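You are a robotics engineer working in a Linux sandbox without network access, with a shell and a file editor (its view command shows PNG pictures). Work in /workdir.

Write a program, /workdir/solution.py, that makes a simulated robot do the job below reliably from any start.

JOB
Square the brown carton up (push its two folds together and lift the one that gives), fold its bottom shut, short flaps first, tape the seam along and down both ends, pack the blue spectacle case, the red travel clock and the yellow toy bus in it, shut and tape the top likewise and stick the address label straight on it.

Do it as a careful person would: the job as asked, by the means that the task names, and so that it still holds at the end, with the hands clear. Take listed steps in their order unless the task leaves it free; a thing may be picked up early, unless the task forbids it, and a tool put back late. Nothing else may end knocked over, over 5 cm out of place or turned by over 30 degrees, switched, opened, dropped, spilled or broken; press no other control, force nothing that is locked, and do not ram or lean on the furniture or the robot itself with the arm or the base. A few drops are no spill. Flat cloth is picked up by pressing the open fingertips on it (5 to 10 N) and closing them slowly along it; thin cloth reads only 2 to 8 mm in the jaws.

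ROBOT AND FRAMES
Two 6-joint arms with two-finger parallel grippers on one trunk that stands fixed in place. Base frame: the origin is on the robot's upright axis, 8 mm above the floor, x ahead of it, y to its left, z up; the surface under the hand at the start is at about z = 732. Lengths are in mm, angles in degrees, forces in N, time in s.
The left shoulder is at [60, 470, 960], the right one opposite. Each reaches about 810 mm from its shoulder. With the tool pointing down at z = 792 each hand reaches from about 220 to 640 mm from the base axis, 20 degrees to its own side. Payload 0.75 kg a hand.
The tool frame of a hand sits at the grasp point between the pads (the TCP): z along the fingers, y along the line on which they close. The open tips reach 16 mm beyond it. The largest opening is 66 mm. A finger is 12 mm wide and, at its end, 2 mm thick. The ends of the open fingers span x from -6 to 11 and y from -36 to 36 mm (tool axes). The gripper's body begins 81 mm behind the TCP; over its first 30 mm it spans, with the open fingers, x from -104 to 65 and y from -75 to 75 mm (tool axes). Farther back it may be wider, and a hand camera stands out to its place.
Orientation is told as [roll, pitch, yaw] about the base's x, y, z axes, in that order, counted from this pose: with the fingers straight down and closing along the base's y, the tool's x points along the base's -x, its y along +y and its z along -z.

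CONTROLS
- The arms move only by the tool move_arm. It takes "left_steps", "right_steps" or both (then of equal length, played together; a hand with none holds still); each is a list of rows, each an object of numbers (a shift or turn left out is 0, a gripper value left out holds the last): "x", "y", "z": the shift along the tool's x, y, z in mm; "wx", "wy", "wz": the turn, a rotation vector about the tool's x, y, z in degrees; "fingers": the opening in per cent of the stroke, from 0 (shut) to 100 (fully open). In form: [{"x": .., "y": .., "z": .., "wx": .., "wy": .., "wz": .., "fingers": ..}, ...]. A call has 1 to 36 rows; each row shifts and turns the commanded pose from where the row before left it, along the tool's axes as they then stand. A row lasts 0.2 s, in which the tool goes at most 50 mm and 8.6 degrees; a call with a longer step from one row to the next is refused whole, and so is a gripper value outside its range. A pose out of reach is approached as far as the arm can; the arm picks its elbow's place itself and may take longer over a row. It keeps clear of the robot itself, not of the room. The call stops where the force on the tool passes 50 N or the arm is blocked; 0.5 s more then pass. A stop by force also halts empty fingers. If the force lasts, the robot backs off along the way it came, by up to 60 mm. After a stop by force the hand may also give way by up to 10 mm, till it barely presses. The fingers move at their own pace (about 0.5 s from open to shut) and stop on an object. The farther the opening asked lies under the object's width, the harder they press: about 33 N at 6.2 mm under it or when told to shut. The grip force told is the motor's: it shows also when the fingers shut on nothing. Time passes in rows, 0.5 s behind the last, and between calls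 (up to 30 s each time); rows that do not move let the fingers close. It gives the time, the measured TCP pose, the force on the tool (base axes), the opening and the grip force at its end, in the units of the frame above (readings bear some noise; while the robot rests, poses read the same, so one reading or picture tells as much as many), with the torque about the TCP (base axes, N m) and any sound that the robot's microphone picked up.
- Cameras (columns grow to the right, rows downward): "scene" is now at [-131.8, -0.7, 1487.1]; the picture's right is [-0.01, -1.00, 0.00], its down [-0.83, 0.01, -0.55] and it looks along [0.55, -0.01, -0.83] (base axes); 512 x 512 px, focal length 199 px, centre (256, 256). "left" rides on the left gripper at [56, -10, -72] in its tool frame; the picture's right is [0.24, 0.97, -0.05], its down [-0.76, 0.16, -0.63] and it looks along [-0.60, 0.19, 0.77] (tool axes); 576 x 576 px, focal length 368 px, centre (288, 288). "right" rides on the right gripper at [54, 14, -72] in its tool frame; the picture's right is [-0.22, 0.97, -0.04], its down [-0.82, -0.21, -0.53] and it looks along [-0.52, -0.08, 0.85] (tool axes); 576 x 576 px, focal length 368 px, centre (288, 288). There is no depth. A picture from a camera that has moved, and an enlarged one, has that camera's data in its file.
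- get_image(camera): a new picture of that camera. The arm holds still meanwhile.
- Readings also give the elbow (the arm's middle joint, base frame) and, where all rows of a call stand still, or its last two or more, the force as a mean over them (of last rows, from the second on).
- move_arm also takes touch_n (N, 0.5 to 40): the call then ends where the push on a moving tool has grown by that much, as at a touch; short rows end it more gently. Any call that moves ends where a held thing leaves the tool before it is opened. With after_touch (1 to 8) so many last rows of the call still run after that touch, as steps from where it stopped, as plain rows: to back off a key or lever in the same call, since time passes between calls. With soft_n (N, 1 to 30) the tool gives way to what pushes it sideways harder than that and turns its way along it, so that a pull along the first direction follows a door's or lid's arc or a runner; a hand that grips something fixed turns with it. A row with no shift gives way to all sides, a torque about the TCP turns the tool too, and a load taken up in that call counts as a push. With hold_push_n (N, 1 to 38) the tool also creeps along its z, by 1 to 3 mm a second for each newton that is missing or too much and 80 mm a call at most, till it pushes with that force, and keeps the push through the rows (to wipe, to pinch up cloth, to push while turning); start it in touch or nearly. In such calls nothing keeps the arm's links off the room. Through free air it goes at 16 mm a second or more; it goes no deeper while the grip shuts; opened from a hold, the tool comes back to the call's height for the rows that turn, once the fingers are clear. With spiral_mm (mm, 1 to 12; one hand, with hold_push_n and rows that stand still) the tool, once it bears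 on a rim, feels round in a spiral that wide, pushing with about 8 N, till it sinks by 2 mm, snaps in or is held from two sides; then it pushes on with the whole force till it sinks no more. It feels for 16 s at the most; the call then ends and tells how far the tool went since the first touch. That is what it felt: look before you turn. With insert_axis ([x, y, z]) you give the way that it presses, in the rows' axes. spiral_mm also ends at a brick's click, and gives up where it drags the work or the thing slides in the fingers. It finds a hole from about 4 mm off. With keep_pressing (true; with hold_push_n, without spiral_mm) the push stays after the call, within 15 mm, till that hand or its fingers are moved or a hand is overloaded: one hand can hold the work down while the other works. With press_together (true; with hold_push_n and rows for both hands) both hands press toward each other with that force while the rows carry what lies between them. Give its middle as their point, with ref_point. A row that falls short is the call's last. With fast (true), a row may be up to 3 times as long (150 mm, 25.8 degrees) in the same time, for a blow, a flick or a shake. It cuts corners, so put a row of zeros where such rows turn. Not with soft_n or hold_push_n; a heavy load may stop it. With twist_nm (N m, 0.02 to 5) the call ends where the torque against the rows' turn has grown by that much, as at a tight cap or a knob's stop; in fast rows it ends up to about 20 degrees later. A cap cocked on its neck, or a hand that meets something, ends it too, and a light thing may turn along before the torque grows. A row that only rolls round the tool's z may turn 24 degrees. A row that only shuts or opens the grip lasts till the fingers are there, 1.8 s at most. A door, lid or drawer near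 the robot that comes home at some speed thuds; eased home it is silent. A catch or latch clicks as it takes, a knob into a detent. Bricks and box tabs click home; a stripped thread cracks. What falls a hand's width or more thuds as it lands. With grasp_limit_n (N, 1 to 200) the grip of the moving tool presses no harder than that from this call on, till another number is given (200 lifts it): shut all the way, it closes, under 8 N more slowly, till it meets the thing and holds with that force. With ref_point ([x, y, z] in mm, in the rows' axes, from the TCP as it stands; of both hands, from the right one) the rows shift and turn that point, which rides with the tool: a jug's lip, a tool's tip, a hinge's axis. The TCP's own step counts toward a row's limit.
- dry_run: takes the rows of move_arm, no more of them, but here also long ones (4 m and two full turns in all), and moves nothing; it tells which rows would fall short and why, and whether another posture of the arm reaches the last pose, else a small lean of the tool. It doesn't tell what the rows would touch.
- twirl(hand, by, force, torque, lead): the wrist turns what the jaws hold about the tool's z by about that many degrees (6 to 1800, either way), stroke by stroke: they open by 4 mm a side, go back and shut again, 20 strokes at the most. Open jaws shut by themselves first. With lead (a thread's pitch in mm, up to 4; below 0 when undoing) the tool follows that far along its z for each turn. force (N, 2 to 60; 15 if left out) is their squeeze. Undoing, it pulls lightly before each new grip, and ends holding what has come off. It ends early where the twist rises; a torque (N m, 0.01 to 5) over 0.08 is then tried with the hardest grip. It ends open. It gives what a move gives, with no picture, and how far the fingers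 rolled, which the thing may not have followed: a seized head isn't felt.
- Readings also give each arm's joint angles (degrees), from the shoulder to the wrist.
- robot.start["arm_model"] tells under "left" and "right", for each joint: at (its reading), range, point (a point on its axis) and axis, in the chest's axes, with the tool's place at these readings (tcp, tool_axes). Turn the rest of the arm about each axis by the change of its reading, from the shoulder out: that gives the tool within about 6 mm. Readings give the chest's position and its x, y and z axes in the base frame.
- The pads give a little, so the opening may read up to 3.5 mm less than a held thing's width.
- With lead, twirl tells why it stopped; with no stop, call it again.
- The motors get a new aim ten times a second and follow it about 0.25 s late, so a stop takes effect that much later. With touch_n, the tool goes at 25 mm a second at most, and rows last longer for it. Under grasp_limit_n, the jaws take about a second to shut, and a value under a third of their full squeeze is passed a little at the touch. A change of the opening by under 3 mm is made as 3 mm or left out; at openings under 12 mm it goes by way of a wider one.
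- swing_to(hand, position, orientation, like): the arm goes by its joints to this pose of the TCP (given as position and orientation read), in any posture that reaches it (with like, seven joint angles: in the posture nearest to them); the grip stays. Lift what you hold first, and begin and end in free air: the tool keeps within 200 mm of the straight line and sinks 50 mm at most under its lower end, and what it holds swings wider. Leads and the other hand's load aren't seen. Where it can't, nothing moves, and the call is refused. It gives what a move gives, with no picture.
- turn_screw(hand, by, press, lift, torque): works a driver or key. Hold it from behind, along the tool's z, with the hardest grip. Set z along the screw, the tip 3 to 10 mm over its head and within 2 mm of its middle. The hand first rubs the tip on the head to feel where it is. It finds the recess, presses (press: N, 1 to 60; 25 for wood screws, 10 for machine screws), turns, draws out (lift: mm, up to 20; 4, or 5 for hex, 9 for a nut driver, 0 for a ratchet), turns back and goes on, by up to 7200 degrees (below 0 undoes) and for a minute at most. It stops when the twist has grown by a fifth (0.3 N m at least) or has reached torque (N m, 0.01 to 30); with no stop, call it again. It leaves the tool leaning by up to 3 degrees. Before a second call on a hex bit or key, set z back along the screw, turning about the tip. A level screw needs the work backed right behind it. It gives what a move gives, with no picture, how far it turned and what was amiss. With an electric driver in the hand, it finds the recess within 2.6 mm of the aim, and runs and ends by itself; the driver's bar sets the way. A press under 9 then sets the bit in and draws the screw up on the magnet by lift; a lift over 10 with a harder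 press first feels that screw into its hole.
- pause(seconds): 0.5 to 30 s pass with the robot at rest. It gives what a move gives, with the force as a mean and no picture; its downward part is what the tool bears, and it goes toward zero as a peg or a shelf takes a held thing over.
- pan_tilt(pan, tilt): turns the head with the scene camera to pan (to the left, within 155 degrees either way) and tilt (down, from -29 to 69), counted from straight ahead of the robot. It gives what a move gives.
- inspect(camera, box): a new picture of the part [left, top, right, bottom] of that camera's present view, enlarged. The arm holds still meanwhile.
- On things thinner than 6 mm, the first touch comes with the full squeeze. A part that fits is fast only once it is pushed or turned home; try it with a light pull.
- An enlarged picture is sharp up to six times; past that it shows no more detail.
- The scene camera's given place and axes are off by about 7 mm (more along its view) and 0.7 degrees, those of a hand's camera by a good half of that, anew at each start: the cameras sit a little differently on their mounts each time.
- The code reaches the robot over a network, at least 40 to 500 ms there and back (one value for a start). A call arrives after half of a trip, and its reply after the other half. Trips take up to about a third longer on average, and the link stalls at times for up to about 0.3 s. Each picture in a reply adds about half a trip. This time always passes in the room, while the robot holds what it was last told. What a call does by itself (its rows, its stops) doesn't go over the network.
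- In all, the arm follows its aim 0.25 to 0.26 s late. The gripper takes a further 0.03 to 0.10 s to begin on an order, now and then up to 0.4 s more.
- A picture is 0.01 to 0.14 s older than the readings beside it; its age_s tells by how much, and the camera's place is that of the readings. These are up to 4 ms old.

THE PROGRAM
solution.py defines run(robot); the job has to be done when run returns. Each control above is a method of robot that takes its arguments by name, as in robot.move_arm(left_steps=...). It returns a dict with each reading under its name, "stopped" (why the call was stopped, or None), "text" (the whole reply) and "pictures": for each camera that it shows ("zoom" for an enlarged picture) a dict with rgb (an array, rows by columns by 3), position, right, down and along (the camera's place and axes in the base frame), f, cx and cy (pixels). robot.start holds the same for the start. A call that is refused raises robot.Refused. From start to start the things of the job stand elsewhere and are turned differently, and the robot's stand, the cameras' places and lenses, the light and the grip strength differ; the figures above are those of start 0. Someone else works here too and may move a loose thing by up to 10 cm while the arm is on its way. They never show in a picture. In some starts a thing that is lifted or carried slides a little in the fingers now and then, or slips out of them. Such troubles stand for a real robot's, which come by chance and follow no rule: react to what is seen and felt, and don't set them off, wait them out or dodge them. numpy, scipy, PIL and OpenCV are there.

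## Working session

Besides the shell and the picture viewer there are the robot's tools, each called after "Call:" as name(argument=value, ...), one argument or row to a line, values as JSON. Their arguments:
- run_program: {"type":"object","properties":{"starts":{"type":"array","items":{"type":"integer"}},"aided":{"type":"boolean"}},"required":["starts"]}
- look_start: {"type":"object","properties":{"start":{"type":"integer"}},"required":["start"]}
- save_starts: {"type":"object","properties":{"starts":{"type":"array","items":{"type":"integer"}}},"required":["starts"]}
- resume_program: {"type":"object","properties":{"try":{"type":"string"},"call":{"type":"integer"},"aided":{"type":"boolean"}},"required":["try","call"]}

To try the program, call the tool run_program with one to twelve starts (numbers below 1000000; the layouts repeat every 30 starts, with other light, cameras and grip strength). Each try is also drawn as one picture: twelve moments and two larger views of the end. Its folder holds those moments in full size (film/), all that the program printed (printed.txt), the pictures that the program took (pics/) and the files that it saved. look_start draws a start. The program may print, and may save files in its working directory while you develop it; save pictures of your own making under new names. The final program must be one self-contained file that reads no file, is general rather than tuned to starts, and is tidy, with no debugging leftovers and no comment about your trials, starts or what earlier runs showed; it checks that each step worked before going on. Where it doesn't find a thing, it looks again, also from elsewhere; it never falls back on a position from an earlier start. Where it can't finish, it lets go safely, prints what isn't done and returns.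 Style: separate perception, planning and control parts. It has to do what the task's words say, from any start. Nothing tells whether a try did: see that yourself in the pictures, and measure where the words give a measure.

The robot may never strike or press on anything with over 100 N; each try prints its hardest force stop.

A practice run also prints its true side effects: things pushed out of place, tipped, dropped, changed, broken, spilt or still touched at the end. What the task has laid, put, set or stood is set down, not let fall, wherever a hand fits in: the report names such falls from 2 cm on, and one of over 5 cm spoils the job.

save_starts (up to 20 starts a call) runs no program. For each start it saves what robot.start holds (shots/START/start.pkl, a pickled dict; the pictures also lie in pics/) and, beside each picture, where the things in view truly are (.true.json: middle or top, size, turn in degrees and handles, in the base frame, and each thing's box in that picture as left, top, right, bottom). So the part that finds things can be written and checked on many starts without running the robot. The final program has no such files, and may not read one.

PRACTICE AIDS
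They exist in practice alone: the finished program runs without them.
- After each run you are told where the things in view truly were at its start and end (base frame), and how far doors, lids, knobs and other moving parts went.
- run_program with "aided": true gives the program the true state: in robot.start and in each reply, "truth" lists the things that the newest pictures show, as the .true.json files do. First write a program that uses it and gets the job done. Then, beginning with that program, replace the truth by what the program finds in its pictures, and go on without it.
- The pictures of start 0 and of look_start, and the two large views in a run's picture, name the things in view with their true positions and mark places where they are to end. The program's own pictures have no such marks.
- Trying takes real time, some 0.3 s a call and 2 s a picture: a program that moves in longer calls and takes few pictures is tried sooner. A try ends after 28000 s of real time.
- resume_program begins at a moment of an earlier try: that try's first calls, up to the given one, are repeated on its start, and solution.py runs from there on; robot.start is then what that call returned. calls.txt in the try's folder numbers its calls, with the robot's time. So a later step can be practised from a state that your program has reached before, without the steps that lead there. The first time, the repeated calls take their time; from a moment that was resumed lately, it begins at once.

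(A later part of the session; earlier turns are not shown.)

```bash
cd /workdir; bash dev/l.sh 112_start5 pack | grep 'view\|carton q\|PRINT\|!!\|==\|site' | grep -v 'heard: rip\|is_gone\|look<' | sed 's/^  carton q=\([0-9.]*\) len=[0-9]*/   q\1/; s/ [a-z]bf=[0-9]*//g; s/ [a-z]w=[0-9]*//g; s/ t=[0-9]*//' | awk '/^   q/{printf " |%s %s\n",$1,$NF; next} /view/{printf "%s",$0; next} {print}' | cut -c1-130 | head -90
```

```text
== pack done #517
#520 view btf=-33 ftf=-44 [452,-53,798] -47 90 |q0.28 [-34,-2,-46,0]
#537 view btf=-33 [450,-53,798] -48 90 |q0.33 [-33,60,-46,92]
#540 view btf=-33 ftf=-44 ltf=89 rtf=59 [450,-53,798] -48 90 |q0.32 [-33,60,-46,92]
#554 view btf=-31 [439,-98,798] -36 90 |q0.33 [-31,70,5,92]
PRINT Once more,since the long flaps jam.
#557 view btf=-31 ftf=5 ltf=89 rtf=69 [439,-98,798] -36 90 |q0.34 [-31,70,5,92]
#572 view btf=-31 [435,-96,798] -35 90 |q0.34 [-31,69,5,98]
#575 view btf=-31 ftf=5 ltf=95 rtf=68 [435,-96,798] -35 90 |q0.32 [-31,69,5,98]
#589 view btf=-31 [443,-139,798] -27 90 |q0.35 [-31,84,19,97]
PRINT Once more,since the long flaps jam.
site [380,-90,-44]
#591 view btf=-31 ftf=15 ltf=95 rtf=82 [443,-139,798] -27 90 |q0.35 [-31,84,19,97]
#599 view btf=-31 [437,-48,798] -46 90 |q0.30 [-30,83,14,98]
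#602 view btf=-31 ftf=14 ltf=95 rtf=82 [437,-48,798] -46 90 |q0.29 [-30,83,14,98]
#617 view btf=-31 [433,-44,798] -46 90 |q0.30 [-30,82,14,100]
#620 view btf=-31 ftf=14 ltf=98 rtf=82 [433,-44,798] -46 90 |q0.28 [-30,82,14,100]
#634 view btf=-31 [445,-84,798] -43 90 |q0.29 [-31,87,24,101]
PRINT Once more,since the long flaps jam.
#637 view btf=-31 ftf=24 ltf=98 rtf=85 [445,-84,798] -43 90 |q0.30 [-31,87,24,101]
#652 view btf=-31 [441,-81,798] -43 90 |q0.30 [-31,86,24,102]
#656 view btf=-31 ftf=23 ltf=100 rtf=84 [441,-81,798] -43 90 |q0.28 [-31,86,24,102]
#670 view btf=-30 [461,-117,798] -42 90 |q0.30 [-30,86,27,102]
PRINT Once more,since the long flaps jam.
#673 view btf=-30 ftf=26 ltf=100 rtf=85 [461,-117,798] -42 90 |q0.31 [-30,86,27,102]
#688 view btf=-30 [457,-113,798] -42 90 |q0.29 [-30,86,26,103]
#691 view btf=-30 ftf=26 ltf=101 rtf=85 [457,-113,798] -42 90 |q0.28 [-30,86,26,103]
#705 view btf=-30 [474,-145,798] -38 90 |q0.31 [-30,86,29,103]
site [380,-90,-44]
#707 view btf=-30 ftf=28 ltf=101 rtf=86 [474,-145,798] -38 90 |q0.32 [-30,86,29,103]
#715 view btf=-30 [438,-47,798] -46 90 |q0.29 [-29,87,28,103]
#718 view btf=-30 ftf=28 ltf=101 rtf=85 [438,-47,798] -46 90 |q0.29 [-29,87,28,103]
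#740 view btf=-32 [384,-78,798] -22 90 |q0.36 [-31,88,28,104]
PRINT Once more,since the long flaps do not stay in.
#743 view btf=-32 ftf=28 ltf=101 rtf=85 [384,-78,798] -22 90 |q0.34 [-31,88,28,104]
#765 view btf=-33 ltf=101 [347,-127,798] 1 90 |q0.33 [-33,87,28,104]
PRINT Once more,since the long flaps do not stay in.
site [380,-90,-44]
#767 view btf=-33 ftf=28 ltf=101 rtf=85 [347,-127,798] 1 90 |q0.33 [-33,87,28,104]
#775 view  [433,-41,798] -46 90 |q0.31 [-33,86,26,103]
#778 view btf=-33 ftf=26 ltf=101 rtf=85 [433,-41,798] -46 90 |q0.29 [-33,86,26,103]
#800 view btf=-33 [381,-73,798] -22 90 |q0.35 [-33,87,28,103]
PRINT Once more,since the long flaps do not stay in.
#803 view btf=-33 ftf=28 ltf=101 rtf=85 [381,-73,798] -22 90 |q0.35 [-33,87,28,103]
#825 view btf=-33 ltf=101 [348,-119,798] -1 90 |q0.34 [-33,87,28,103]
PRINT Once more,since the long flaps do not stay in.
#828 view btf=-33 ftf=28 ltf=101 rtf=85 [348,-119,798] -1 90 |q0.33 [-33,87,28,103]
#850 view btf=-33 ftf=28 ltf=101 rtf=85 [339,-170,798] 16 90 |q0.36 [-33,86,27,104]
PRINT Once more,since the long flaps do not stay in.
site [380,-90,-44]
#852 view btf=-33 ftf=28 ltf=101 rtf=85 [339,-170,798] 16 90 |q0.34 [-33,86,27,104]
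#860 view  [433,-42,798] -45 90 |q0.30 [-33,85,25,103]
#863 view btf=-33 ftf=25 ltf=101 rtf=85 [433,-42,798] -45 90 |q0.29 [-33,85,25,103]
#885 view btf=-33 [380,-74,798] -21 90 |q0.36 [-32,87,27,103]
PRINT Once more,since the long flaps do not stay in.
#888 view btf=-33 ftf=28 ltf=101 rtf=85 [380,-74,798] -21 90 |q0.34 [-32,87,27,103]
#902 view btf=-33 [401,-102,798] -17 90 |q0.35 [-32,88,28,104]
#905 view btf=-33 ftf=28 ltf=101 rtf=85 [401,-102,798] -17 90 |q0.34 [-32,88,28,104]
#927 view btf=-33 ltf=100 [392,-112,798] 10 90 |q0.33 [-33,87,27,103]
PRINT Once more,since the long flaps do not stay in.
site [380,-90,-44]
#929 view btf=-33 ftf=28 ltf=100 rtf=85 [392,-112,798] 10 90 |q0.33 [-33,87,27,103]
#937 view btf=-33 [435,-43,798] -45 90 |q0.32 [-33,85,26,102]
#940 view btf=-33 ftf=25 ltf=100 rtf=85 [435,-43,798] -45 90 |q0.31 [-33,85,26,102]
#962 view btf=-33 [375,-75,798] -19 90 |q0.35 [-33,86,27,103]
PRINT Once more,since the long flaps do not stay in.
#965 view btf=-33 ftf=28 ltf=100 rtf=85 [375,-75,798] -19 90 |q0.34 [-33,86,27,103]
#982 view btf=-31 [403,-103,798] -18 90 |q0.36 [-30,87,30,103]
#986 view btf=-31 ftf=30 ltf=100 rtf=85 [403,-103,798] -18 90 |q0.35 [-30,87,30,103]
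#1008 view btf=-31 ltf=100 [393,-106,798] 17 90 |q0.35 [-31,87,29,104]
PRINT Once more,since the long flaps do not stay in.
site [395,-110,-44]
#1010 view btf=-31 ftf=30 ltf=100 rtf=85 [393,-106,798] 17 90 |q0.34 [-31,87,29,104]
#1018 view btf=-30 [449,-66,798] -45 90 |q0.31 [-31,86,29,103]
#1021 view btf=-30 ftf=29 ltf=100 rtf=85 [449,-66,798] -45 90 |q0.30 [-31,86,29,103]
#1043 view btf=-30 [389,-98,798] -17 90 |q0.34 [-30,87,28,102]
PRINT Once more,since the long flaps do not stay in.
#1046 view btf=-30 ftf=28 ltf=100 rtf=85 [389,-98,798] -17 90 |q0.33 [-30,87,28,102]
#1060 view btf=-33 [415,-105,798] -17 90 |q0.38 [-33,89,46,104]
#1063 view btf=-33 ftf=46 ltf=100 rtf=87 [415,-105,798] -17 90 |q0.37 [-33,89,46,104]
#1085 view btf=44 [408,-106,798] -15 90 |q0.35 [45,89,53,103]
== shut_top done #1085
site [380,-90,-44]
#1087 view btf=49 ftf=52 ltf=100 rtf=88 [406,-106,798] -16 90 |q0.32 [45,89,53,103]
#1096 view  [418,-63,798] -50 90 |q0.34 [43,89,53,104]
#1105 view look_at_gun<see_gun_seat btf=44 ftf=51 ltf=100 rtf=87 [418,-63,798] -50 90#1107 view btf=44 ftf=51 ltf=100 rtf=87 [418,
#1112 !! move_arm  ['heard: snap,rip,snap,rip']
#1122 view look_at_gun<see_gun_seat btf=90 ftf=90 ltf=100 rtf=90 [420,-62,798] -51 90#1123 !! move_arm  ['right hand out of reach,
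#1125 view look_at_gun<see_gun_seat btf=90 ftf=90 ltf=100 rtf=90 [420,-62,798] -51 90#1127 !! move_arm  ['heard: snap']
#1141 view  [415,-56,798] -50 90 |q0.44 [90,90,90,90]
```

```bash
cd /workdir; bash dev/s.sh 112_start5 pack | sed -n '/^#540/,/^#554/p;/^#718/,/^#740/p' | sed 's/push_through //; s/ w[0-9]*//g'; bash dev/s.sh 112_start17 pack | sed -n '1,/shut_top done/p' | tail -42 | sed 's/push_through //; s/ w[0-9]*//g'
```

```text
#540 t=1579 view [450,-53,798] -48 90
  carton q=0.32 len=3433 [340,-147,800] yaw -47.2 corner 88.5 [-33,60,-46,92]
#541 L [541,-49,952] sf[1,5,-2] F[-4,4,-1] R [421,-182,842] sf[5,-2,2] F[0,0,3]
#542 L [539,-49,873] sf[3,4,0] F[1,-1,2] R [421,-186,831] sf[5,1,12] F[0,0,4]
#543 L [532,-53,874] sf[0,1,1] F[2,-2,-2] R [422,-185,831] sf[4,1,0] F[-3,-2,19]
#544 L [502,-85,902] sf[-6,-1,-6] F[4,0,0] R [422,-185,831] sf[4,1,0] F[-2,-2,19]
#545 L [480,-104,902] sf[0,4,-6] F[1,2,1] R [422,-185,831] sf[4,1,0] F[-2,-2,20]
#546 L [472,-111,897] sf[0,3,-5] F[1,3,2] R [422,-185,831] sf[4,1,0] F[-3,-1,19]
#547 L [468,-115,890] sf[-3,0,-4] F[3,2,3] R [422,-185,831] sf[3,1,0] F[-1,-3,19]
#548 L [468,-115,879] sf[-9,-6,-1] F[2,4,6] R [422,-185,831] sf[3,1,0] F[-2,-2,20]
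#549 L [469,-114,868] sf[-15,-11,-1] F[3,5,7] R [423,-186,831] sf[3,2,0] F[-1,-2,19]
#550 L [480,-106,854] sf[-28,-22,0] F[2,6,9] R [423,-186,831] sf[3,2,0] F[-4,-3,18]
#551 bend_flaps L [481,-104,943] sf[-2,1,-5] F[0,0,0] R [424,-182,942] sf[2,-2,-4] F[0,0,-2]
#554 t=1612 view [439,-98,798] -36 90
#718 t=2047 view [438,-47,798] -46 90
  carton q=0.29 len=3166 [330,-144,800] yaw -44.7 corner 88.2 [-29,87,28,103]
#719 L [448,-30,896] sf[2,2,-1] F[0,0,0] R [288,-184,952] sf[2,-1,-1] F[-1,-1,0]
#720 L [440,-38,897] sf[2,1,-1] F[-3,3,1] R [288,-184,952] sf[2,-1,-1] F[-2,-1,0]
#721 L [440,-38,897] sf[2,2,-1] F[-2,1,0] R [288,-184,952] sf[2,-1,-1] F[-2,-1,0]
#722 L [426,-52,897] sf[1,1,-1] F[-1,3,1] R [288,-184,952] sf[2,-1,-1] F[-2,-1,0]
#723 L [419,-60,895] sf[0,1,-2] F[-1,3,1] R [288,-184,952] sf[2,-1,-1] F[0,-1,0]
#724 L [402,-72,886] sf[9,6,1] F[0,2,1] R [288,-184,952] sf[2,-1,-1] F[-1,-1,-1]
#725 L [393,-77,873] sf[12,5,5] F[0,0,0] R [288,-184,952] sf[2,-1,-1] F[-1,-1,0]
#726 L [392,-76,857] sf[9,-1,10] F[1,0,1] R [288,-184,952] sf[2,-1,-1] F[-1,0,0]
#727 L [395,-78,853] sf[4,-1,1] F[0,1,8] R [288,-184,952] sf[2,-1,-1] F[-2,-1,0]
#728 L [385,-67,827] sf[14,-11,27] F[1,-1,6] R [287,-184,888] sf[2,-2,-2] F[1,0,2]
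#729 L [381,-65,805] sf[18,-13,33] F[0,0,2] R [296,-177,889] sf[2,0,-1] F[-2,-1,0]
#730 L [381,-65,805] sf[18,-13,33] F[0,0,2] R [322,-153,898] sf[0,-1,-2] F[-2,0,0]
#731 L [381,-65,805] sf[18,-13,33] F[0,0,2] R [338,-139,899] sf[-1,-1,-3] F[-2,-2,-1]
#732 L [381,-65,805] sf[18,-13,33] F[0,0,1] R [346,-131,895] sf[-1,0,-2] F[-2,-1,-1]
#733 L [381,-65,805] sf[18,-13,33] F[0,0,2] R [354,-125,886] sf[-1,1,1] F[-2,-2,0]
#734 L [381,-66,805] sf[18,-13,33] F[1,0,2] R [359,-120,876] sf[0,2,2] F[-2,-2,1]
#735 L [381,-65,805] sf[18,-13,33] F[1,0,1] R [361,-117,863] sf[2,4,5] F[-3,-2,1]
#736 L [380,-65,804] sf[19,-13,34] F[0,0,1] R [360,-118,846] sf[5,6,8] F[0,-1,2]
#737 bend_flaps L [425,-53,940] sf[0,0,-2] F[-1,-1,-1] R [337,-136,938] sf[2,-1,0] F[2,2,0]
#740 t=2087 view [384,-78,798] -22 90
#331 bend_flaps L [328,-28,940] sf[0,3,-15] F[0,0,-1] R [442,-136,946] sf[-2,-1,-12] F[-1,0,-2]
#336 t=885 view [441,-37,802] -45 90
  carton q=0.29 len=3421 [338,-140,806] yaw -45.5 corner 90.2 [-33,58,-37,92]
#339 t=901 view [441,-37,802] -45 90
  carton q=0.28 len=3423 [337,-140,806] yaw -45.5 corner 90.2 [-33,58,-37,92]
#340 L [530,-38,958] sf[-1,2,-2] F[-3,3,0] R [420,-171,849] sf[3,-3,1] F[0,0,6]
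#341 L [529,-36,886] sf[0,0,0] F[1,0,0] R [421,-171,848] sf[2,-3,2] F[0,1,15]
#342 L [521,-44,890] sf[-1,-1,-2] F[5,-4,0] R [421,-171,848] sf[2,-3,0] F[-1,0,15]
#343 L [495,-72,909] sf[-5,-2,-6] F[3,-1,-1] R [421,-171,848] sf[2,-3,0] F[-2,0,16]
#344 L [479,-87,911] sf[-3,-1,-8] F[-1,4,1] R [421,-171,848] sf[2,-3,0] F[0,-1,16]
#345 L [468,-98,903] sf[-1,2,-4] F[-1,5,2] R [421,-171,848] sf[2,-3,0] F[-1,-1,16]
#346 L [462,-104,896] sf[-2,1,-4] F[1,3,4] R [421,-171,848] sf[2,-3,0] F[0,-1,16]
#347 L [456,-109,889] sf[-2,0,-5] F[4,-2,6] R [421,-171,848] sf[2,-3,0] F[-1,0,17]
#348 L [451,-114,876] sf[-1,0,-2] F[3,-3,6] R [421,-171,848] sf[2,-3,0] F[-1,0,16]
#349 L [449,-116,862] sf[-1,0,-1] F[2,-4,6] R [421,-171,848] sf[2,-3,0] F[-1,0,16]
#350 bend_flaps L [474,-90,948] sf[0,0,-4] F[0,0,-2] R [420,-170,946] sf[3,-3,-2] F[0,0,-1]
#353 t=933 view [441,-37,802] -45 90
  carton q=0.28 len=3200 [339,-142,806] yaw -45.5 corner 91.8 [-32,86,44,93]
#356 t=948 view [441,-37,802] -45 90
  carton q=0.26 len=3112 [339,-143,806] yaw -45.2 corner 91.8 [-32,86,44,93]
#357 L [456,-23,901] sf[1,-1,-1] F[0,0,1] R [294,-183,957] sf[1,0,0] F[-2,0,0]
#358 L [448,-33,904] sf[0,1,-1] F[-2,2,1] R [294,-183,957] sf[1,0,0] F[-2,-1,0]
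#359 L [448,-33,904] sf[1,1,-1] F[-2,3,0] R [294,-183,957] sf[1,0,0] F[-2,-1,-1]
#360 L [434,-47,904] sf[0,0,-2] F[-2,3,1] R [294,-183,957] sf[1,0,0] F[-1,-1,0]
#361 L [426,-55,901] sf[-1,1,-1] F[-2,2,0] R [294,-183,957] sf[1,0,0] F[-2,-1,-1]
#362 L [419,-63,897] sf[-1,1,-4] F[-1,2,2] R [294,-183,957] sf[1,0,0] F[-1,-1,0]
#363 L [412,-69,886] sf[0,1,-2] F[2,0,2] R [294,-183,957] sf[1,0,0] F[-2,-1,-1]
#364 L [406,-72,874] sf[2,0,-1] F[2,-1,4] R [294,-183,957] sf[1,0,0] F[-2,-1,0]
#365 L [402,-72,859] sf[4,-2,2] F[-1,2,7] R [294,-183,957] sf[1,0,0] F[-2,-1,0]
#366 L [402,-72,858] sf[4,-2,2] F[4,-3,13] R [295,-183,891] sf[-1,-1,-1] F[0,0,1]
#367 L [402,-72,858] sf[4,-2,0] F[5,-4,15] R [302,-176,892] sf[1,1,0] F[-1,-2,0]
#368 L [402,-72,858] sf[4,-2,0] F[3,-4,15] R [328,-150,902] sf[1,0,1] F[-3,-3,0]
#369 L [402,-72,858] sf[4,-2,0] F[4,-2,14] R [343,-135,902] sf[1,0,1] F[-4,-3,0]
#370 L [402,-72,858] sf[4,-2,0] F[4,-1,14] R [351,-128,897] sf[1,1,2] F[-6,-4,1]
#371 L [402,-72,858] sf[4,-2,0] F[4,-2,15] R [357,-122,892] sf[2,2,1] F[-6,-6,4]
#372 L [402,-72,858] sf[4,-2,0] F[4,-2,15] R [363,-116,883] sf[3,3,2] F[-6,-6,4]
#373 L [402,-72,858] sf[4,-2,0] F[2,-3,14] R [366,-113,872] sf[3,3,2] F[-4,-3,6]
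#374 L [402,-72,858] sf[4,-2,0] F[4,-1,14] R [368,-111,860] sf[4,4,0] F[-4,-5,11]
#375 bend_flaps L [432,-48,947] sf[0,0,-3] F[0,-1,-2] R [346,-132,944] sf[0,-1,0] F[3,2,0]
#378 t=987 view  [435,-30,802] -44 90
  carton q=0.30 len=2782 [336,-138,806] yaw -43.7 corner 91.2 [44,89,55,93]
== shut_top done #378 t=987
```

```bash
cd /workdir; cat > tmp/e.py <<'E'
import sys; sys.path.insert(0,'/workdir/dev')
from sub import *
sub('j_','''        return self._replace(frame=self.frame.shifted(height * UP))
''','''        return self._replace(frame=self.frame.shifted(height * UP))

    def twisted(self, angle):
        """With the hands turned against each other, so that their friction does not keep the carton from swinging."""
        return self._replace(axes={side: rot_x(SIDES[side] * angle) @ axes for side, axes in self.axes.items()})
''')
sub('q_','''        self.squeeze(between[1:], SQUEEZE, step=10)
''','''        if carton.lying != site.lying:
            PEEP(self)
            for _ in range(3):
                self.squeeze([between[0].twisted(angle) for angle in (9, -9, 0)], SQUEEZE)
                PEEP(self)
        self.squeeze(between[1:], SQUEEZE, step=10)
        PEEP(self)
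''')
E
python3 tmp/e.py; cat > tmp/x.py <<'E'
def PEEP(job):
    job.rig.view(job.scene.carton.middle+60*UP,260)
def trial(job):
    c=job.look_over(job.scene.carton)
    job.carry(c._replace(base=upright(395,-90,job.scene.table,-44),lying=False))
E
python3 build.py trial 112_start5 260 tmp/x.py
```

```text
/workdir/runs/112_start5 []
```

Call:
resume_program(
  try="112_start5",
  call=260,
  aided=true,
)

```text
start 5: the program ran to its end; ended at 750 s after 8 calls; force stops 0; side effects: none; picture: runs/114_start5/film.png
truly, at the start (base frame, mm): brown carton middle [360.0, -204.0, 747.0], turned -89.0 degrees; blue spectacle case middle [367.0, 181.0, 764.0], turned -167.0 degrees; brown carton inside top [315.0, -205.0, 819.0], turned -89.0 degrees; red travel clock middle [522.0, 252.0, 758.0], turned -119.0 degrees; yellow toy bus middle [310.0, -5.0, 764.0], turned 15.0 degrees; address label middle [515.0, -9.0, 821.0], turned -69.0 degrees; brown carton left top flap middle [442.0, -168.0, 754.0], turned to 0.0 degrees (shut 90.0, open 0.0); brown carton front top flap middle [446.0, -203.0, 747.0], turned to 0.0 degrees (shut 90.0, open 0.0); brown carton left wall middle [359.0, -169.0, 754.0], turned to 2.0 degrees (shut 90.0, open 0.0); brown carton back wall middle [362.0, -344.0, 756.0], turned to 178.0 degrees (shut 90.0, open 0.0); brown carton back top flap middle [448.0, -343.0, 756.0], turned to 0.0 degrees (shut 90.0, open 0.0); brown carton left bottom flap middle [277.0, -170.0, 754.0], turned to 0.0 degrees (shut 90.0, open 0.0); brown carton front bottom flap middle [274.0, -205.0, 747.0], turned to 0.0 degrees (shut 90.0, open 0.0); brown carton back bottom flap middle [276.0, -345.0, 756.0], turned to 0.0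 degrees (shut 90.0, open 0.0); label feeder middle [539.0, 1.0, 783.0], turned -69.0 degrees; parcel leaflet middle [719.0, -317.0, 878.0], turned -85.0 degrees
truly, at the end (base frame, mm): brown carton middle [398.0, -43.0, 798.0], turned -42.0 degrees; blue spectacle case middle [367.0, 181.0, 764.0], turned -167.0 degrees; brown carton inside top [351.0, -97.0, 753.0], turned -42.0 degrees; red travel clock middle [522.0, 252.0, 758.0], turned -119.0 degrees; yellow toy bus middle [388.0, 300.0, 764.0], turned -10.0 degrees; address label middle [515.0, -9.0, 821.0], turned -69.0 degrees; brown carton right top flap middle [428.0, -166.0, 881.0], turned to 2.2 degrees (shut 90.0, open 0.0); brown carton left top flap middle [270.0, -25.0, 881.0], turned to 0.2 degrees (shut 90.0, open 0.0); brown carton front top flap middle [398.0, -44.0, 884.0], turned to 0.9 degrees (shut 90.0, open 0.0); brown carton back top flap middle [301.0, -148.0, 884.0], turned to 0.1 degrees (shut 90.0, open 0.0); brown carton right wall middle [429.0, -167.0, 798.0], turned to 91.0 degrees (shut 90.0, open 0.0); brown carton left wall middle [270.0, -25.0, 798.0], turned to 91.0 degrees (shut 90.0, open 0.0); brown carton back wall middle [301.0, -148.0, 798.0], turned to 89.0 degrees (shut 90.0, open 0.0); brown carton right bottom flap middle [403.0, -143.0, 751.0], turned to 89.8 degrees (shut 90.0, open 0.0); brown carton front bottom flap middle [375.0, -70.0, 748.0], turned to 90.1 degrees (shut 90.0, open 0.0); brown carton back bottom flap middle [324.0, -122.0, 748.0], turned to 90.2 degrees (shut 90.0, open 0.0)
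truly, parts that move: brown carton left top flap turns from 90 (shut) to 0 (open) degrees: 0 at the start, 0 to 0.2 on the way, 0.2 at the end; brown carton front top flap turns from 90 (shut) to 0 (open) degrees: 0 at the start, -0.3 to 3.1 on the way, 0.9 at the end; brown carton left wall turns from 90 (shut) to 0 (open) degrees: 2 at the start, 2 to 135 on the way, 91 at the end; brown carton back wall turns from 90 (shut) to 0 (open) degrees: 178 at the start, 45 to 178 on the way, 89 at the end; brown carton back top flap turns from 90 (shut) to 0 (open) degrees: 0 at the start, -0.8 to 1.3 on the way, 0.1 at the end; brown carton left bottom flap turns from 90 (shut) to 0 (open) degrees: 0 at the start, 0 to 161.6 on the way, 89.8 at the end; brown carton front bottom flap turns from 90 (shut) to 0 (open) degrees: 0 at the start, -1.3 to 90.3 on the way, 90.1 at the end; brown carton back bottom flap turns from 90 (shut) to 0 (open) degrees: 0 at the start, -14.7 to 90.4 on the way, 90.2 at the end
FAILED trial #268 Mishap('the hands have missed or lost the carton')
```

```bash
cd /workdir; bash dev/s.sh 114_start5 | cut -c1-120; cd dev;  OMP_NUM_THREADS=1 python3 mont.py 3 480 $(ls ../runs/114_start5/p*PEEP.png | sed -n '1p;2p;5p')
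```

```text
## 114_start5
resumed at 260
#261 t=722 view  [402,-90,891] -45 180
  carton q=0.37 len=2861 [398,-89,748] yaw -44.5 corner 89.5 [0,0,0,0]
#264 t=737 view [402,-90,891] -45 180
  carton q=0.37 len=2677 [398,-89,748] yaw -44.5 corner 89.5 [0,0,0,0]
#265 squeeze L [282,-22,816] sf[2,0,-1] F[-1,1,2] w0 R [466,-202,816] sf[0,-3,-1] F[-1,0,0] w0
#266 squeeze L [295,-34,816] sf[2,0,-1] F[-2,2,1] w0 R [456,-191,818] sf[-3,-1,-3] F[2,1,-2] w0
#267 squeeze L [295,-36,816] sf[1,2,-1] F[-9,8,1] w0 R [456,-191,819] sf[-3,-1,-4] F[9,-6,-1] w0
#268 squeeze L [310,-35,932] sf[-13,1,-10] F[0,0,-2] w0 R [438,-174,926] sf[15,-18,-3] F[0,1,-2] w0
<run_path>.Mishap: the hands have missed or lost the carton

PRINT FAILED trial #268 Mishap('the hands have missed or lost the carton')ls: cannot access '../runs/114_start5/p*PEEP.png': No such file or directory
Traceback (most recent call last):
  File "/workdir/dev/mont.py", line 16, in <module>
    mont(sys.argv[3:], '/workdir/tmp/m.png', int(sys.argv[1]), int(sys.argv[2]))
    ~~~~^^^^^^^^^^^^^^^^^^^^^^^^^^^^^^^^^^^^^^^^^^^^^^^^^^^^^^^^^^^^^^^^^^^^^^^^
  File "/workdir/dev/mont.py", line 11, in mont
    hh=max(i.size[1] for i in ims)
ValueError: max() iterable argument is empty
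```

View /workdir/tmp/m.png

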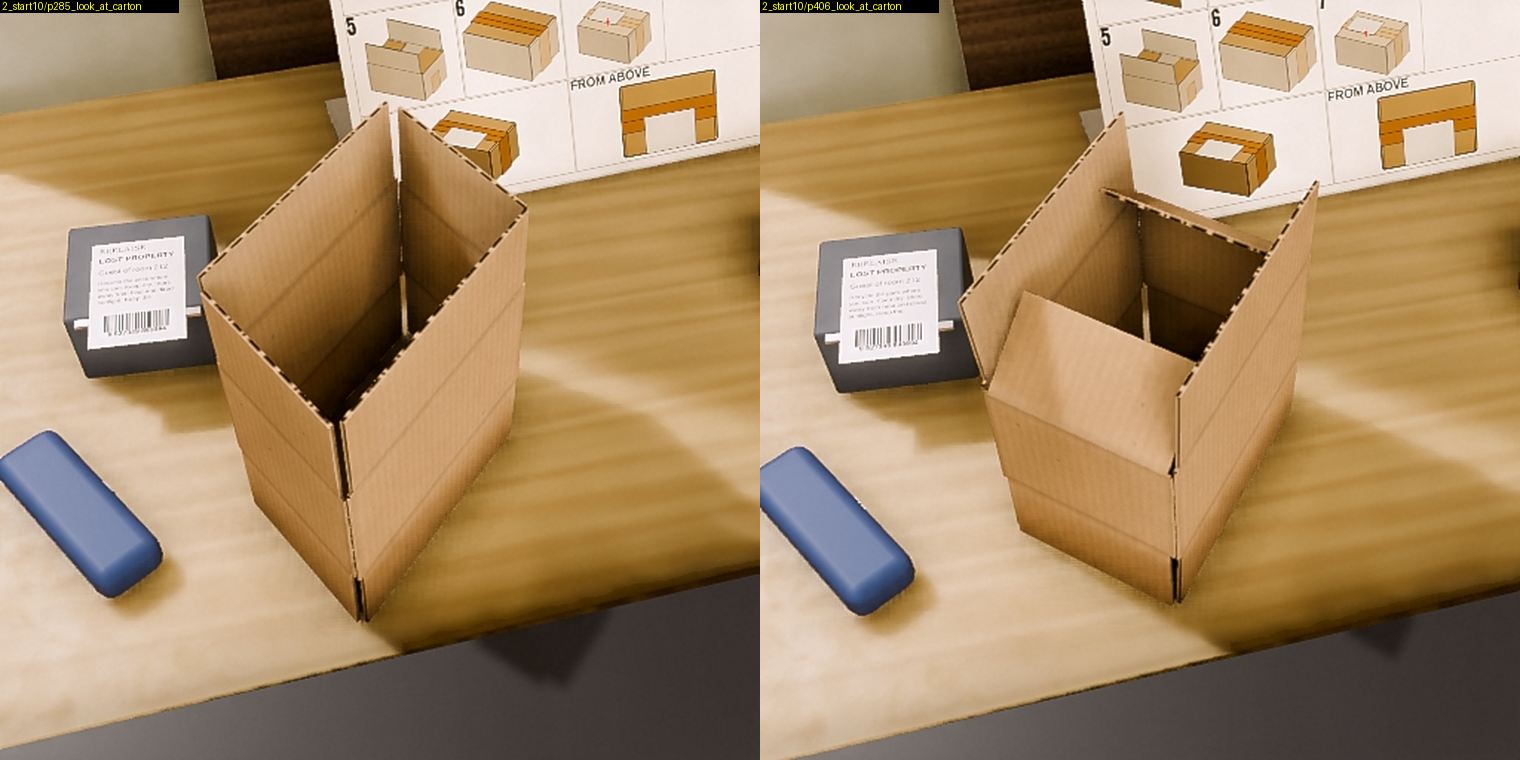

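```bash
cd /workdir; sed -i 's/^SQUEEZE = 8.0/SQUEEZE = 14.0/' src/j_plan_flaps.py; python3 build.py trial 112_start5 260 tmp/x.py; bash dev/s.sh 112_start5 tape_top | grep -v 'carton q' | sed -n '5,22p' | cut -c1-120
```

```text
/workdir/runs/112_start5 []
fits [np.float64(1.24)]
found address label ([513,-8,783],21,np.float64(1.24))
site [395,-170,-44]
#1194 t=3296 view [429,-57,798] -36 90
#1195 squeeze L [274,-36,827] sf[2,0,0] F[0,1,1] w0 R [482,-190,828] sf[1,1,0] F[0,0,1] w0
#1196 squeeze L [291,-45,825] sf[0,-1,2] F[-1,2,1] w0 R [470,-180,830] sf[-2,1,-2] F[4,1,-1] w0
#1197 squeeze L [291,-47,826] sf[0,0,2] F[-8,7,1] w0 R [470,-180,831] sf[-2,1,-3] F[10,-6,0] w0
#1198 squeeze L [308,-44,863] sf[-18,-3,-9] F[1,-1,-2] w0 R [450,-161,856] sf[18,-18,-1] F[1,0,-1] w0
PRINT Once more,since the hands have missed or lost the carton.
#1199 back_off R [465,-176,858] sf[4,-3,-3] F[0,1,-1] w0
#1200 withdraw R [467,-176,895] sf[2,-3,-3] F[0,0,-1] w0
#1201 back_off L [296,-46,859] sf[-5,-1,-4] F[0,-1,-1] w0
#1202 withdraw L [295,-44,885] sf[-4,-3,1] F[1,0,-2] w0
#1205 t=3320 view  [413,-45,798] -35 90
#1206 t=3320 view look<look_for  [413,-45,798] -35 90
fits [np.float64(1.24)]
found address label ([513,-8,783],21,np.float64(1.24))
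site [350,-150,-39]
```

Call:
resume_program(
  try="112_start5",
  call=260,
  aided=true,
)

```text
start 5: the program ran to its end; ended at 894 s after 36 calls; force stops 0; side effects: none; picture: runs/115_start5/film.png
truly, at the start (base frame, mm): brown carton middle [360.0, -204.0, 747.0], turned -89.0 degrees; blue spectacle case middle [367.0, 181.0, 764.0], turned -167.0 degrees; brown carton inside top [315.0, -205.0, 819.0], turned -89.0 degrees; red travel clock middle [522.0, 252.0, 758.0], turned -119.0 degrees; yellow toy bus middle [310.0, -5.0, 764.0], turned 15.0 degrees; address label middle [515.0, -9.0, 821.0], turned -69.0 degrees; brown carton left top flap middle [442.0, -168.0, 754.0], turned to 0.0 degrees (shut 90.0, open 0.0); brown carton front top flap middle [446.0, -203.0, 747.0], turned to 0.0 degrees (shut 90.0, open 0.0); brown carton left wall middle [359.0, -169.0, 754.0], turned to 2.0 degrees (shut 90.0, open 0.0); brown carton back wall middle [362.0, -344.0, 756.0], turned to 178.0 degrees (shut 90.0, open 0.0); brown carton back top flap middle [448.0, -343.0, 756.0], turned to 0.0 degrees (shut 90.0, open 0.0); brown carton left bottom flap middle [277.0, -170.0, 754.0], turned to 0.0 degrees (shut 90.0, open 0.0); brown carton front bottom flap middle [274.0, -205.0, 747.0], turned to 0.0 degrees (shut 90.0, open 0.0); brown carton back bottom flap middle [276.0, -345.0, 756.0], turned to 0.0 degrees (shut 90.0, open 0.0); label feeder middle [539.0, 1.0, 783.0], turned -69.0 degrees; parcel leaflet middle [719.0, -317.0, 878.0], turned -85.0 degrees
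truly, at the end (base frame, mm): brown carton middle [431.0, -59.0, 864.0], turned -43.0 degrees; blue spectacle case middle [367.0, 181.0, 764.0], turned -167.0 degrees; brown carton inside top [404.0, -87.0, 789.0], turned -43.0 degrees; red travel clock middle [522.0, 252.0, 758.0], turned -119.0 degrees; yellow toy bus middle [388.0, 300.0, 764.0], turned -10.0 degrees; address label middle [515.0, -9.0, 821.0], turned -69.0 degrees; red tape gun middle [444.0, -570.0, 775.0], turned -23.0 degrees; brown carton right top flap middle [437.0, -207.0, 898.0], turned to 0.0 degrees (shut 90.0, open 0.0); brown carton back top flap middle [314.0, -180.0, 864.0], turned to 0.0 degrees (shut 90.0, open 0.0)
truly, parts that move: brown carton left top flap turns from 90 (shut) to 0 (open) degrees: 0 at the start, 0 to 0 on the way, -0 at the end; brown carton front top flap turns from 90 (shut) to 0 (open) degrees: 0 at the start, 0 to 1.1 on the way, 1.1 at the end; brown carton left wall turns from 90 (shut) to 0 (open) degrees: 2 at the start, 2 to 91 on the way, 91 at the end; brown carton back wall turns from 90 (shut) to 0 (open) degrees: 178 at the start, 89 to 178 on the way, 89 at the end; brown carton back top flap turns from 90 (shut) to 0 (open) degrees: 0 at the start, 0 to 0 on the way, 0 at the end; brown carton left bottom flap turns from 90 (shut) to 0 (open) degrees: 0 at the start, 0 to 89.8 on the way, 89.8 at the end; brown carton front bottom flap turns from 90 (shut) to 0 (open) degrees: 0 at the start, 0 to 90.2 on the way, 90.1 at the end; brown carton back bottom flap turns from 90 (shut) to 0 (open) degrees: 0 at the start, 0 to 90.2 on the way, 90.1 at the end
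```

```bash
cd /workdir; bash dev/s.sh 115_start5 | cut -c1-120; cd dev;  OMP_NUM_THREADS=1 python3 mont.py 3 480 $(ls ../runs/115_start5/p*PEEP.png | sed -n '1p;2p;5p')
```

```text
## 115_start5
resumed at 260
#261 t=722 view  [402,-90,891] -45 180
  carton q=0.37 len=2861 [398,-89,748] yaw -44.5 corner 89.5 [0,0,0,0]
#264 t=737 view [402,-90,891] -45 180
  carton q=0.37 len=2677 [398,-89,748] yaw -44.5 corner 89.5 [0,0,0,0]
#265 squeeze L [282,-22,815] sf[2,0,0] F[-1,1,2] w0 R [466,-202,816] sf[0,-2,0] F[-1,0,0] w0
#266 squeeze L [295,-33,816] sf[2,-1,-1] F[-1,2,1] w0 R [456,-191,818] sf[-3,-1,-2] F[2,1,-2] w0
#267 squeeze L [296,-39,819] sf[1,5,-3] F[-13,12,1] w0 R [457,-192,821] sf[-4,0,-5] F[12,-10,-2] w0
#268 squeeze L [296,-40,932] sf[1,6,-10] F[-10,10,-1] w0 R [455,-194,924] sf[-3,2,-1] F[11,-9,-3] w0
#269 t=750 view PEEP<carry [431,-63,915] -42 103
#270 squeeze L [298,-40,934] sf[-1,6,-11] F[-9,9,-1] w0 R [457,-194,924] sf[-4,2,-1] F[6,-9,-2] w0
#271 t=753 view PEEP<carry [428,-66,901] -42 92
#272 squeeze L [297,-42,936] sf[0,8,-13] F[-9,9,-1] w0 R [456,-195,923] sf[-4,3,0] F[7,-10,-1] w0
#273 t=756 view PEEP<carry [427,-67,901] -42 92
#274 squeeze L [297,-40,933] sf[-1,6,-11] F[-10,9,-1] w0 R [455,-195,924] sf[-3,4,-1] F[8,-10,-1] w0
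#275 t=759 view PEEP<carry [428,-66,900] -43 92
#276 squeeze L [312,-17,930] sf[3,4,-7] F[-7,5,-2] w0 R [472,-170,924] sf[0,1,-1] F[7,-8,-1] w0
#277 t=761 view PEEP<carry [443,-41,899] -41 93
#278 squeeze L [308,-19,847] sf[7,6,-4] F[-10,9,3] w0 R [473,-168,846] sf[-1,-1,-3] F[10,-9,2] w0
#279 squeeze L [313,-14,845] sf[2,1,0] F[1,-1,-2] w0 R [474,-169,849] sf[-2,0,-3] F[1,0,-1] w0
#280 squeeze L [300,-2,879] sf[2,2,-2] F[0,-1,-2] w0 R [489,-182,879] sf[-4,1,-1] F[0,0,-1] w0
#283 t=783 view  [431,-59,864] -43 121
#284 t=783 view  [431,-59,864] -43 121
  carton q=0.15 len=1384 NONE
#285 t=783 view  [431,-59,864] -43 121
#286 t=783 view  [431,-59,864] -43 121
  carton q=0.15 len=1383 NONE
#290 t=875 view  [431,-59,864] -43 121
  carton q=0.18 len=854 [400,-213,866] yaw -42.9 corner 73 [90,90,90,90]
== trial done #296 t=893
```

```bash
cd /workdir/dev;  OMP_NUM_THREADS=1 python3 mont.py 2 560 ../runs/115_start5/p277_PEEP.png ../runs/115_start5/p283*.png
```

```text
(no output)
```

View /workdir/tmp/m.png

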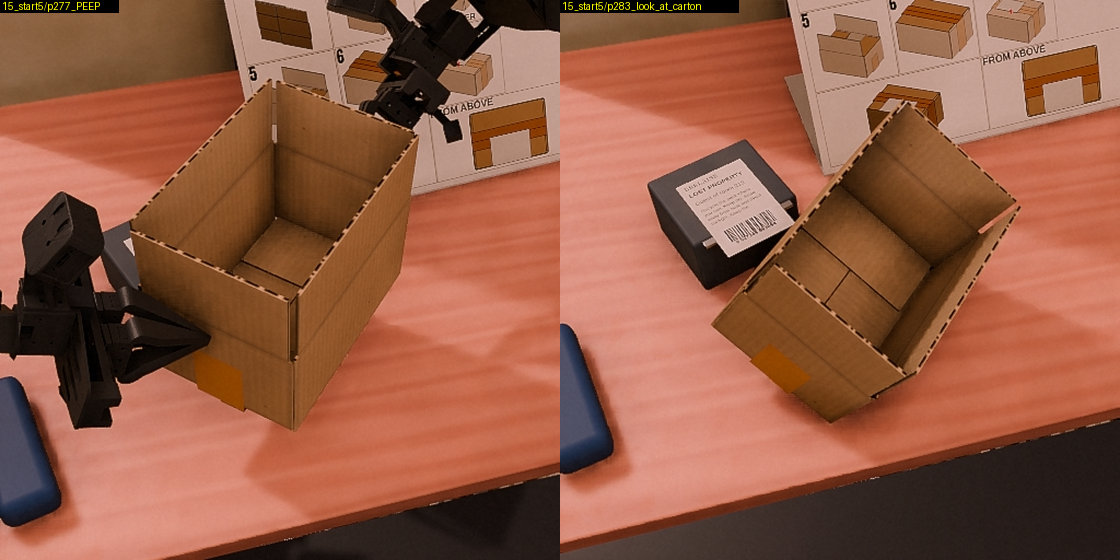

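```bash
cd /workdir; sed -n 60,141p src/f_carton.py; grep -n "def edge_points" -A10 src/*.py; grep -n "class Blocks" -A28 src/a_geom.py; grep -n "overhang\|outline()" src/*.py | cut -c1-150
```

```text
                       Box(wall @ Pose(half * UP, rot_x(-angle)), vec(-side, -BOARD, 0), vec(side, 0, FLAP)),
                       Box(wall @ Pose(-half * UP, rot_x(self.under)), vec(-side, -BOARD, -FLAP), vec(side, 0, 0))]
        return panels

    def solids(self):
        return [panel.corners() for panel in self.panels()]

    @property
    def box(self):
        corners = self.base.local(np.vstack(self.solids()))
        return Box(self.base, corners.min(0), corners.max(0))

    @property
    def middle(self):
        return self.tube.p

    def outline(self):
        """Points along the edges of the board."""
        return self.base.at(carton_outline(self.lying, round(self.corner), tuple(np.round(self.flaps)), self.under))

    @property
    def shut(self):
        return self.flaps.min() > 85

    def lines(self, picture, spacing=14):
        """The edges that the camera can see: of the board or, on a shut carton, of its outline and the tape."""
        panels = self.panels()
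        if self.shut:
            tape = self.rim.at(box_corners((-END, -TAPE_WIDTH / 2, BOARD), (END, TAPE_WIDTH / 2, BOARD)))
            return Lines.joined([silhouettes(picture, [solid], spacing) for solid in (tape, np.vstack(self.solids()))])
        sides, top, bottom = [(0, 1), (2, 3), (4, 5), (6, 7)], [(1, 5), (3, 7)], [(0, 4), (2, 6)]
        pairs = itertools.cycle((sides[:3] + top + bottom, sides + top, sides + bottom))
        ends = np.vstack([panel.corners()[np.array(pair)] for panel, pair in zip(panels, pairs)])
        lines = Lines.between(ends[:, 0], ends[:, 1], spacing)
        return lines.where(~Blocks(panels).hide(picture.camera.p, lines.points))

    def tumbled(self):
        """The ways in which the empty carton may come to rest."""
        foot, under = upright(*self.middle[:2], self.base.p[2], self.base.yaw), 90.0 if self.shut else self.under
        standing = Carton(foot, False, 180 - self.corner if self.shut else self.corner, np.zeros(4), under)
        lying = [standing._replace(base=foot @ upright(0, 0, 0, turn) @ upright(-LENGTH / 2, 0, 0, 0), lying=True)
                 for turn in (0, 180)]
        return [standing, *lying, Carton.standing(foot, 0.0, under)] if under else [standing, lying[0]]

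    def changed(self, values):
        """The carton shifted in x and y, turned, sheared and with its flaps bent by so much."""
        base = Pose(self.base.p + (*values[:2], 0), rot_z(values[2]) @ self.base.R)
        return self._replace(base=base, corner=max(self.corner + values[3], FLAT), flaps=self.flaps + values[4:])


@functools.lru_cache(maxsize=None)
def carton_outline(*shape):
    """The points lie closest at the foot, where the corner of a thing could get between them."""
    solids = Carton(upright(0, 0, 0, 0), *shape).solids()
    coarse, fine = (np.vstack([edge_points(solid, spacing) for solid in solids]) for spacing in (40, 6))
    points = np.vstack([fine[fine[:, 2] < 5], coarse])
    points = points[np.argsort(-np.linalg.norm(points - coarse.mean(0), axis=1))]
    return points[np.unique(np.round(points / 12), axis=0, return_index=True)[1]]


def match_carton(edges, guess, reach, turn, shear, bend):
    """The carton that best matches a picture, within so much of a guess."""
    def judge(values, level):
        lines = guess.changed(values).lines(edges.picture)
        return edges.total(lines.counted_once(edges.picture) if bend or guess.lying else lines, level)

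    shifts, found = area(np.zeros(3), reach, reach, 7), []
    shears = [change for change in steps(shear, 5) if not change or FLAT - 5 < guess.corner + change < 105]
    for yaw, corner in grid(steps(turn, 4), shears):
        lines = guess.changed(vec(0, 0, yaw, corner, 0, 0, 0, 0)).lines(edges.picture, 28)
        scores = edges.total(lines.counted_once(edges.picture) if guess.lying else lines, 0, shifts)
        found += [(scores[k], *shifts[k, :2], yaw, corner) for k in np.argsort(-scores)[:3]]
    fits = []
    for start in distinct(found, reach / 10, 3 if bend else 6):
        values = vec(*start, 0, 0, 0, 0)
        for move, angle in zip(np.eye(8)[4:], guess.flaps):
            bends = [change for change in steps(bend, 4) if not change or -50 < angle + change < 104]
            values = max(values + np.outer(bends, move), key=lambda trial: judge(trial, 0))
        fits.append(climb(judge, values, (4, 4, 2, 3 * (shear > 0), *[4 * (bend > 0)] * 4)))
    return guess.changed(max(fits, key=lambda fit: fit[1])[0])


src/b_robot.py:60:def edge_points(corners, spacing=22):
src/b_robot.py-61-    """Points along the twelve edges of a solid whose corners are ordered as a box's."""
src/b_robot.py-62-    points = [corners]
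src/b_robot.py-63-    for a, b in itertools.combinations(range(8), 2):
src/b_robot.py-64-        if a ^ b in (1, 2, 4):
src/b_robot.py-65-            points.append(np.linspace(corners[a], corners[b], int(norm(corners[b] - corners[a]) / spacing) + 2)[1:-1])
src/b_robot.py-66-    return np.vstack(points)
src/b_robot.py-67-
src/b_robot.py-68-
src/b_robot.py-69-TRUNK_SOLIDS = [edge_points(box.corners(), 30) for box in (ROBOT_PLATE, *ARM_BASES)]
src/b_robot.py-70-
128:class Blocks:
129-    """Several boxes, to be tested against many points at once."""
130-
131-    def __init__(self, boxes):
132-        self.axes = np.array([box.pose.R for box in boxes])
133-        self.middles = np.array([box.pose.at((box.low + box.high) / 2) for box in boxes])[:, None]
134-        self.halves = np.array([(box.high - box.low) / 2 for box in boxes])[:, None]
135-
136-    def gaps(self, points):
137-        """For each box, how far the nearest point is from it; negative if one is inside."""
138-        beyond = np.abs((points - self.middles) @ self.axes) - self.halves
139-        return (np.sqrt((np.maximum(beyond, 0) ** 2).sum(2)) + np.minimum(beyond.max(2), 0)).min(1)
140-
141-    def hide(self, eye, points):
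142-        """Which points lie behind a box, seen from an eye."""
143-        origin, rays = (eye - self.middles) @ self.axes, (points - eye) @ self.axes + 1e-9
144-        inset = np.sign(rays) * (self.halves - 0.3)
145-        enter, leave = ((-inset - origin) / rays).max(2), ((inset - origin) / rays).min(2)
146-        return (enter < np.minimum(leave, 1)).any(0)
147-
148-
149-def standing_box(pose, length, width, height):
150-    return Box(pose, vec(-length / 2, -width / 2, 0), vec(length / 2, width / 2, height))
151-
152-
153-class Trouble(Exception):
154-    """A step of the job cannot be carried on."""
155-
156-
src/g_scene.py:40:    def overhang(self):
src/g_scene.py:62:        return [board, self.feeder, self.overhang, ROBOT_PLATE, *ARM_BASES]
src/g_scene.py:177:        possible = Blocks(self.fixtures()).gaps(carton.outline()).min() > -20
src/i_plan_steps.py:92:    return Choice(grips, min(slack, Blocks([ROBOT_PLATE]).gaps(shapes[1].outline()).min() / 20 - 0.4))
src/i_plan_steps.py:127:        yield rooms['left'].blocks.gaps(np.vstack([shape.outline() for shape in shapes])).min() / 12
src/i_plan_steps.py:138:    points = start.local(carton.outline())
src/i_plan_steps.py:184:    return scene.overhang.distance(thing.outline() + 60 * UP).min() < 2
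src/i_plan_steps.py:199:    blocks, points = Blocks(scene.boxes(but=[thing.key]) + [scene.carton.box]), thing.outline()
src/i_plan_steps.py:226:    blocks, points = Blocks(boxes), thing.outline()
src/j_plan_flaps.py:255:        points = carton.outline()
src/j_plan_flaps.py:258:        yield scene.overhang.distance(points).min() / 40
src/j_plan_flaps.py:288:    gaps = np.array([Blocks(boxes).gaps(carton._replace(base=base).outline()) for base in bases])
src/j_plan_flaps.py:361:    hanging = np.vstack([ends[1].local(site.outline()) @ rot_x(angle) for angle in (-swing, 0, swing)])
src/l_plan_gun.py:47:    points = Thing(kind, upright(0, 0, 0, 0), np.ones(3), 0).outline()
```

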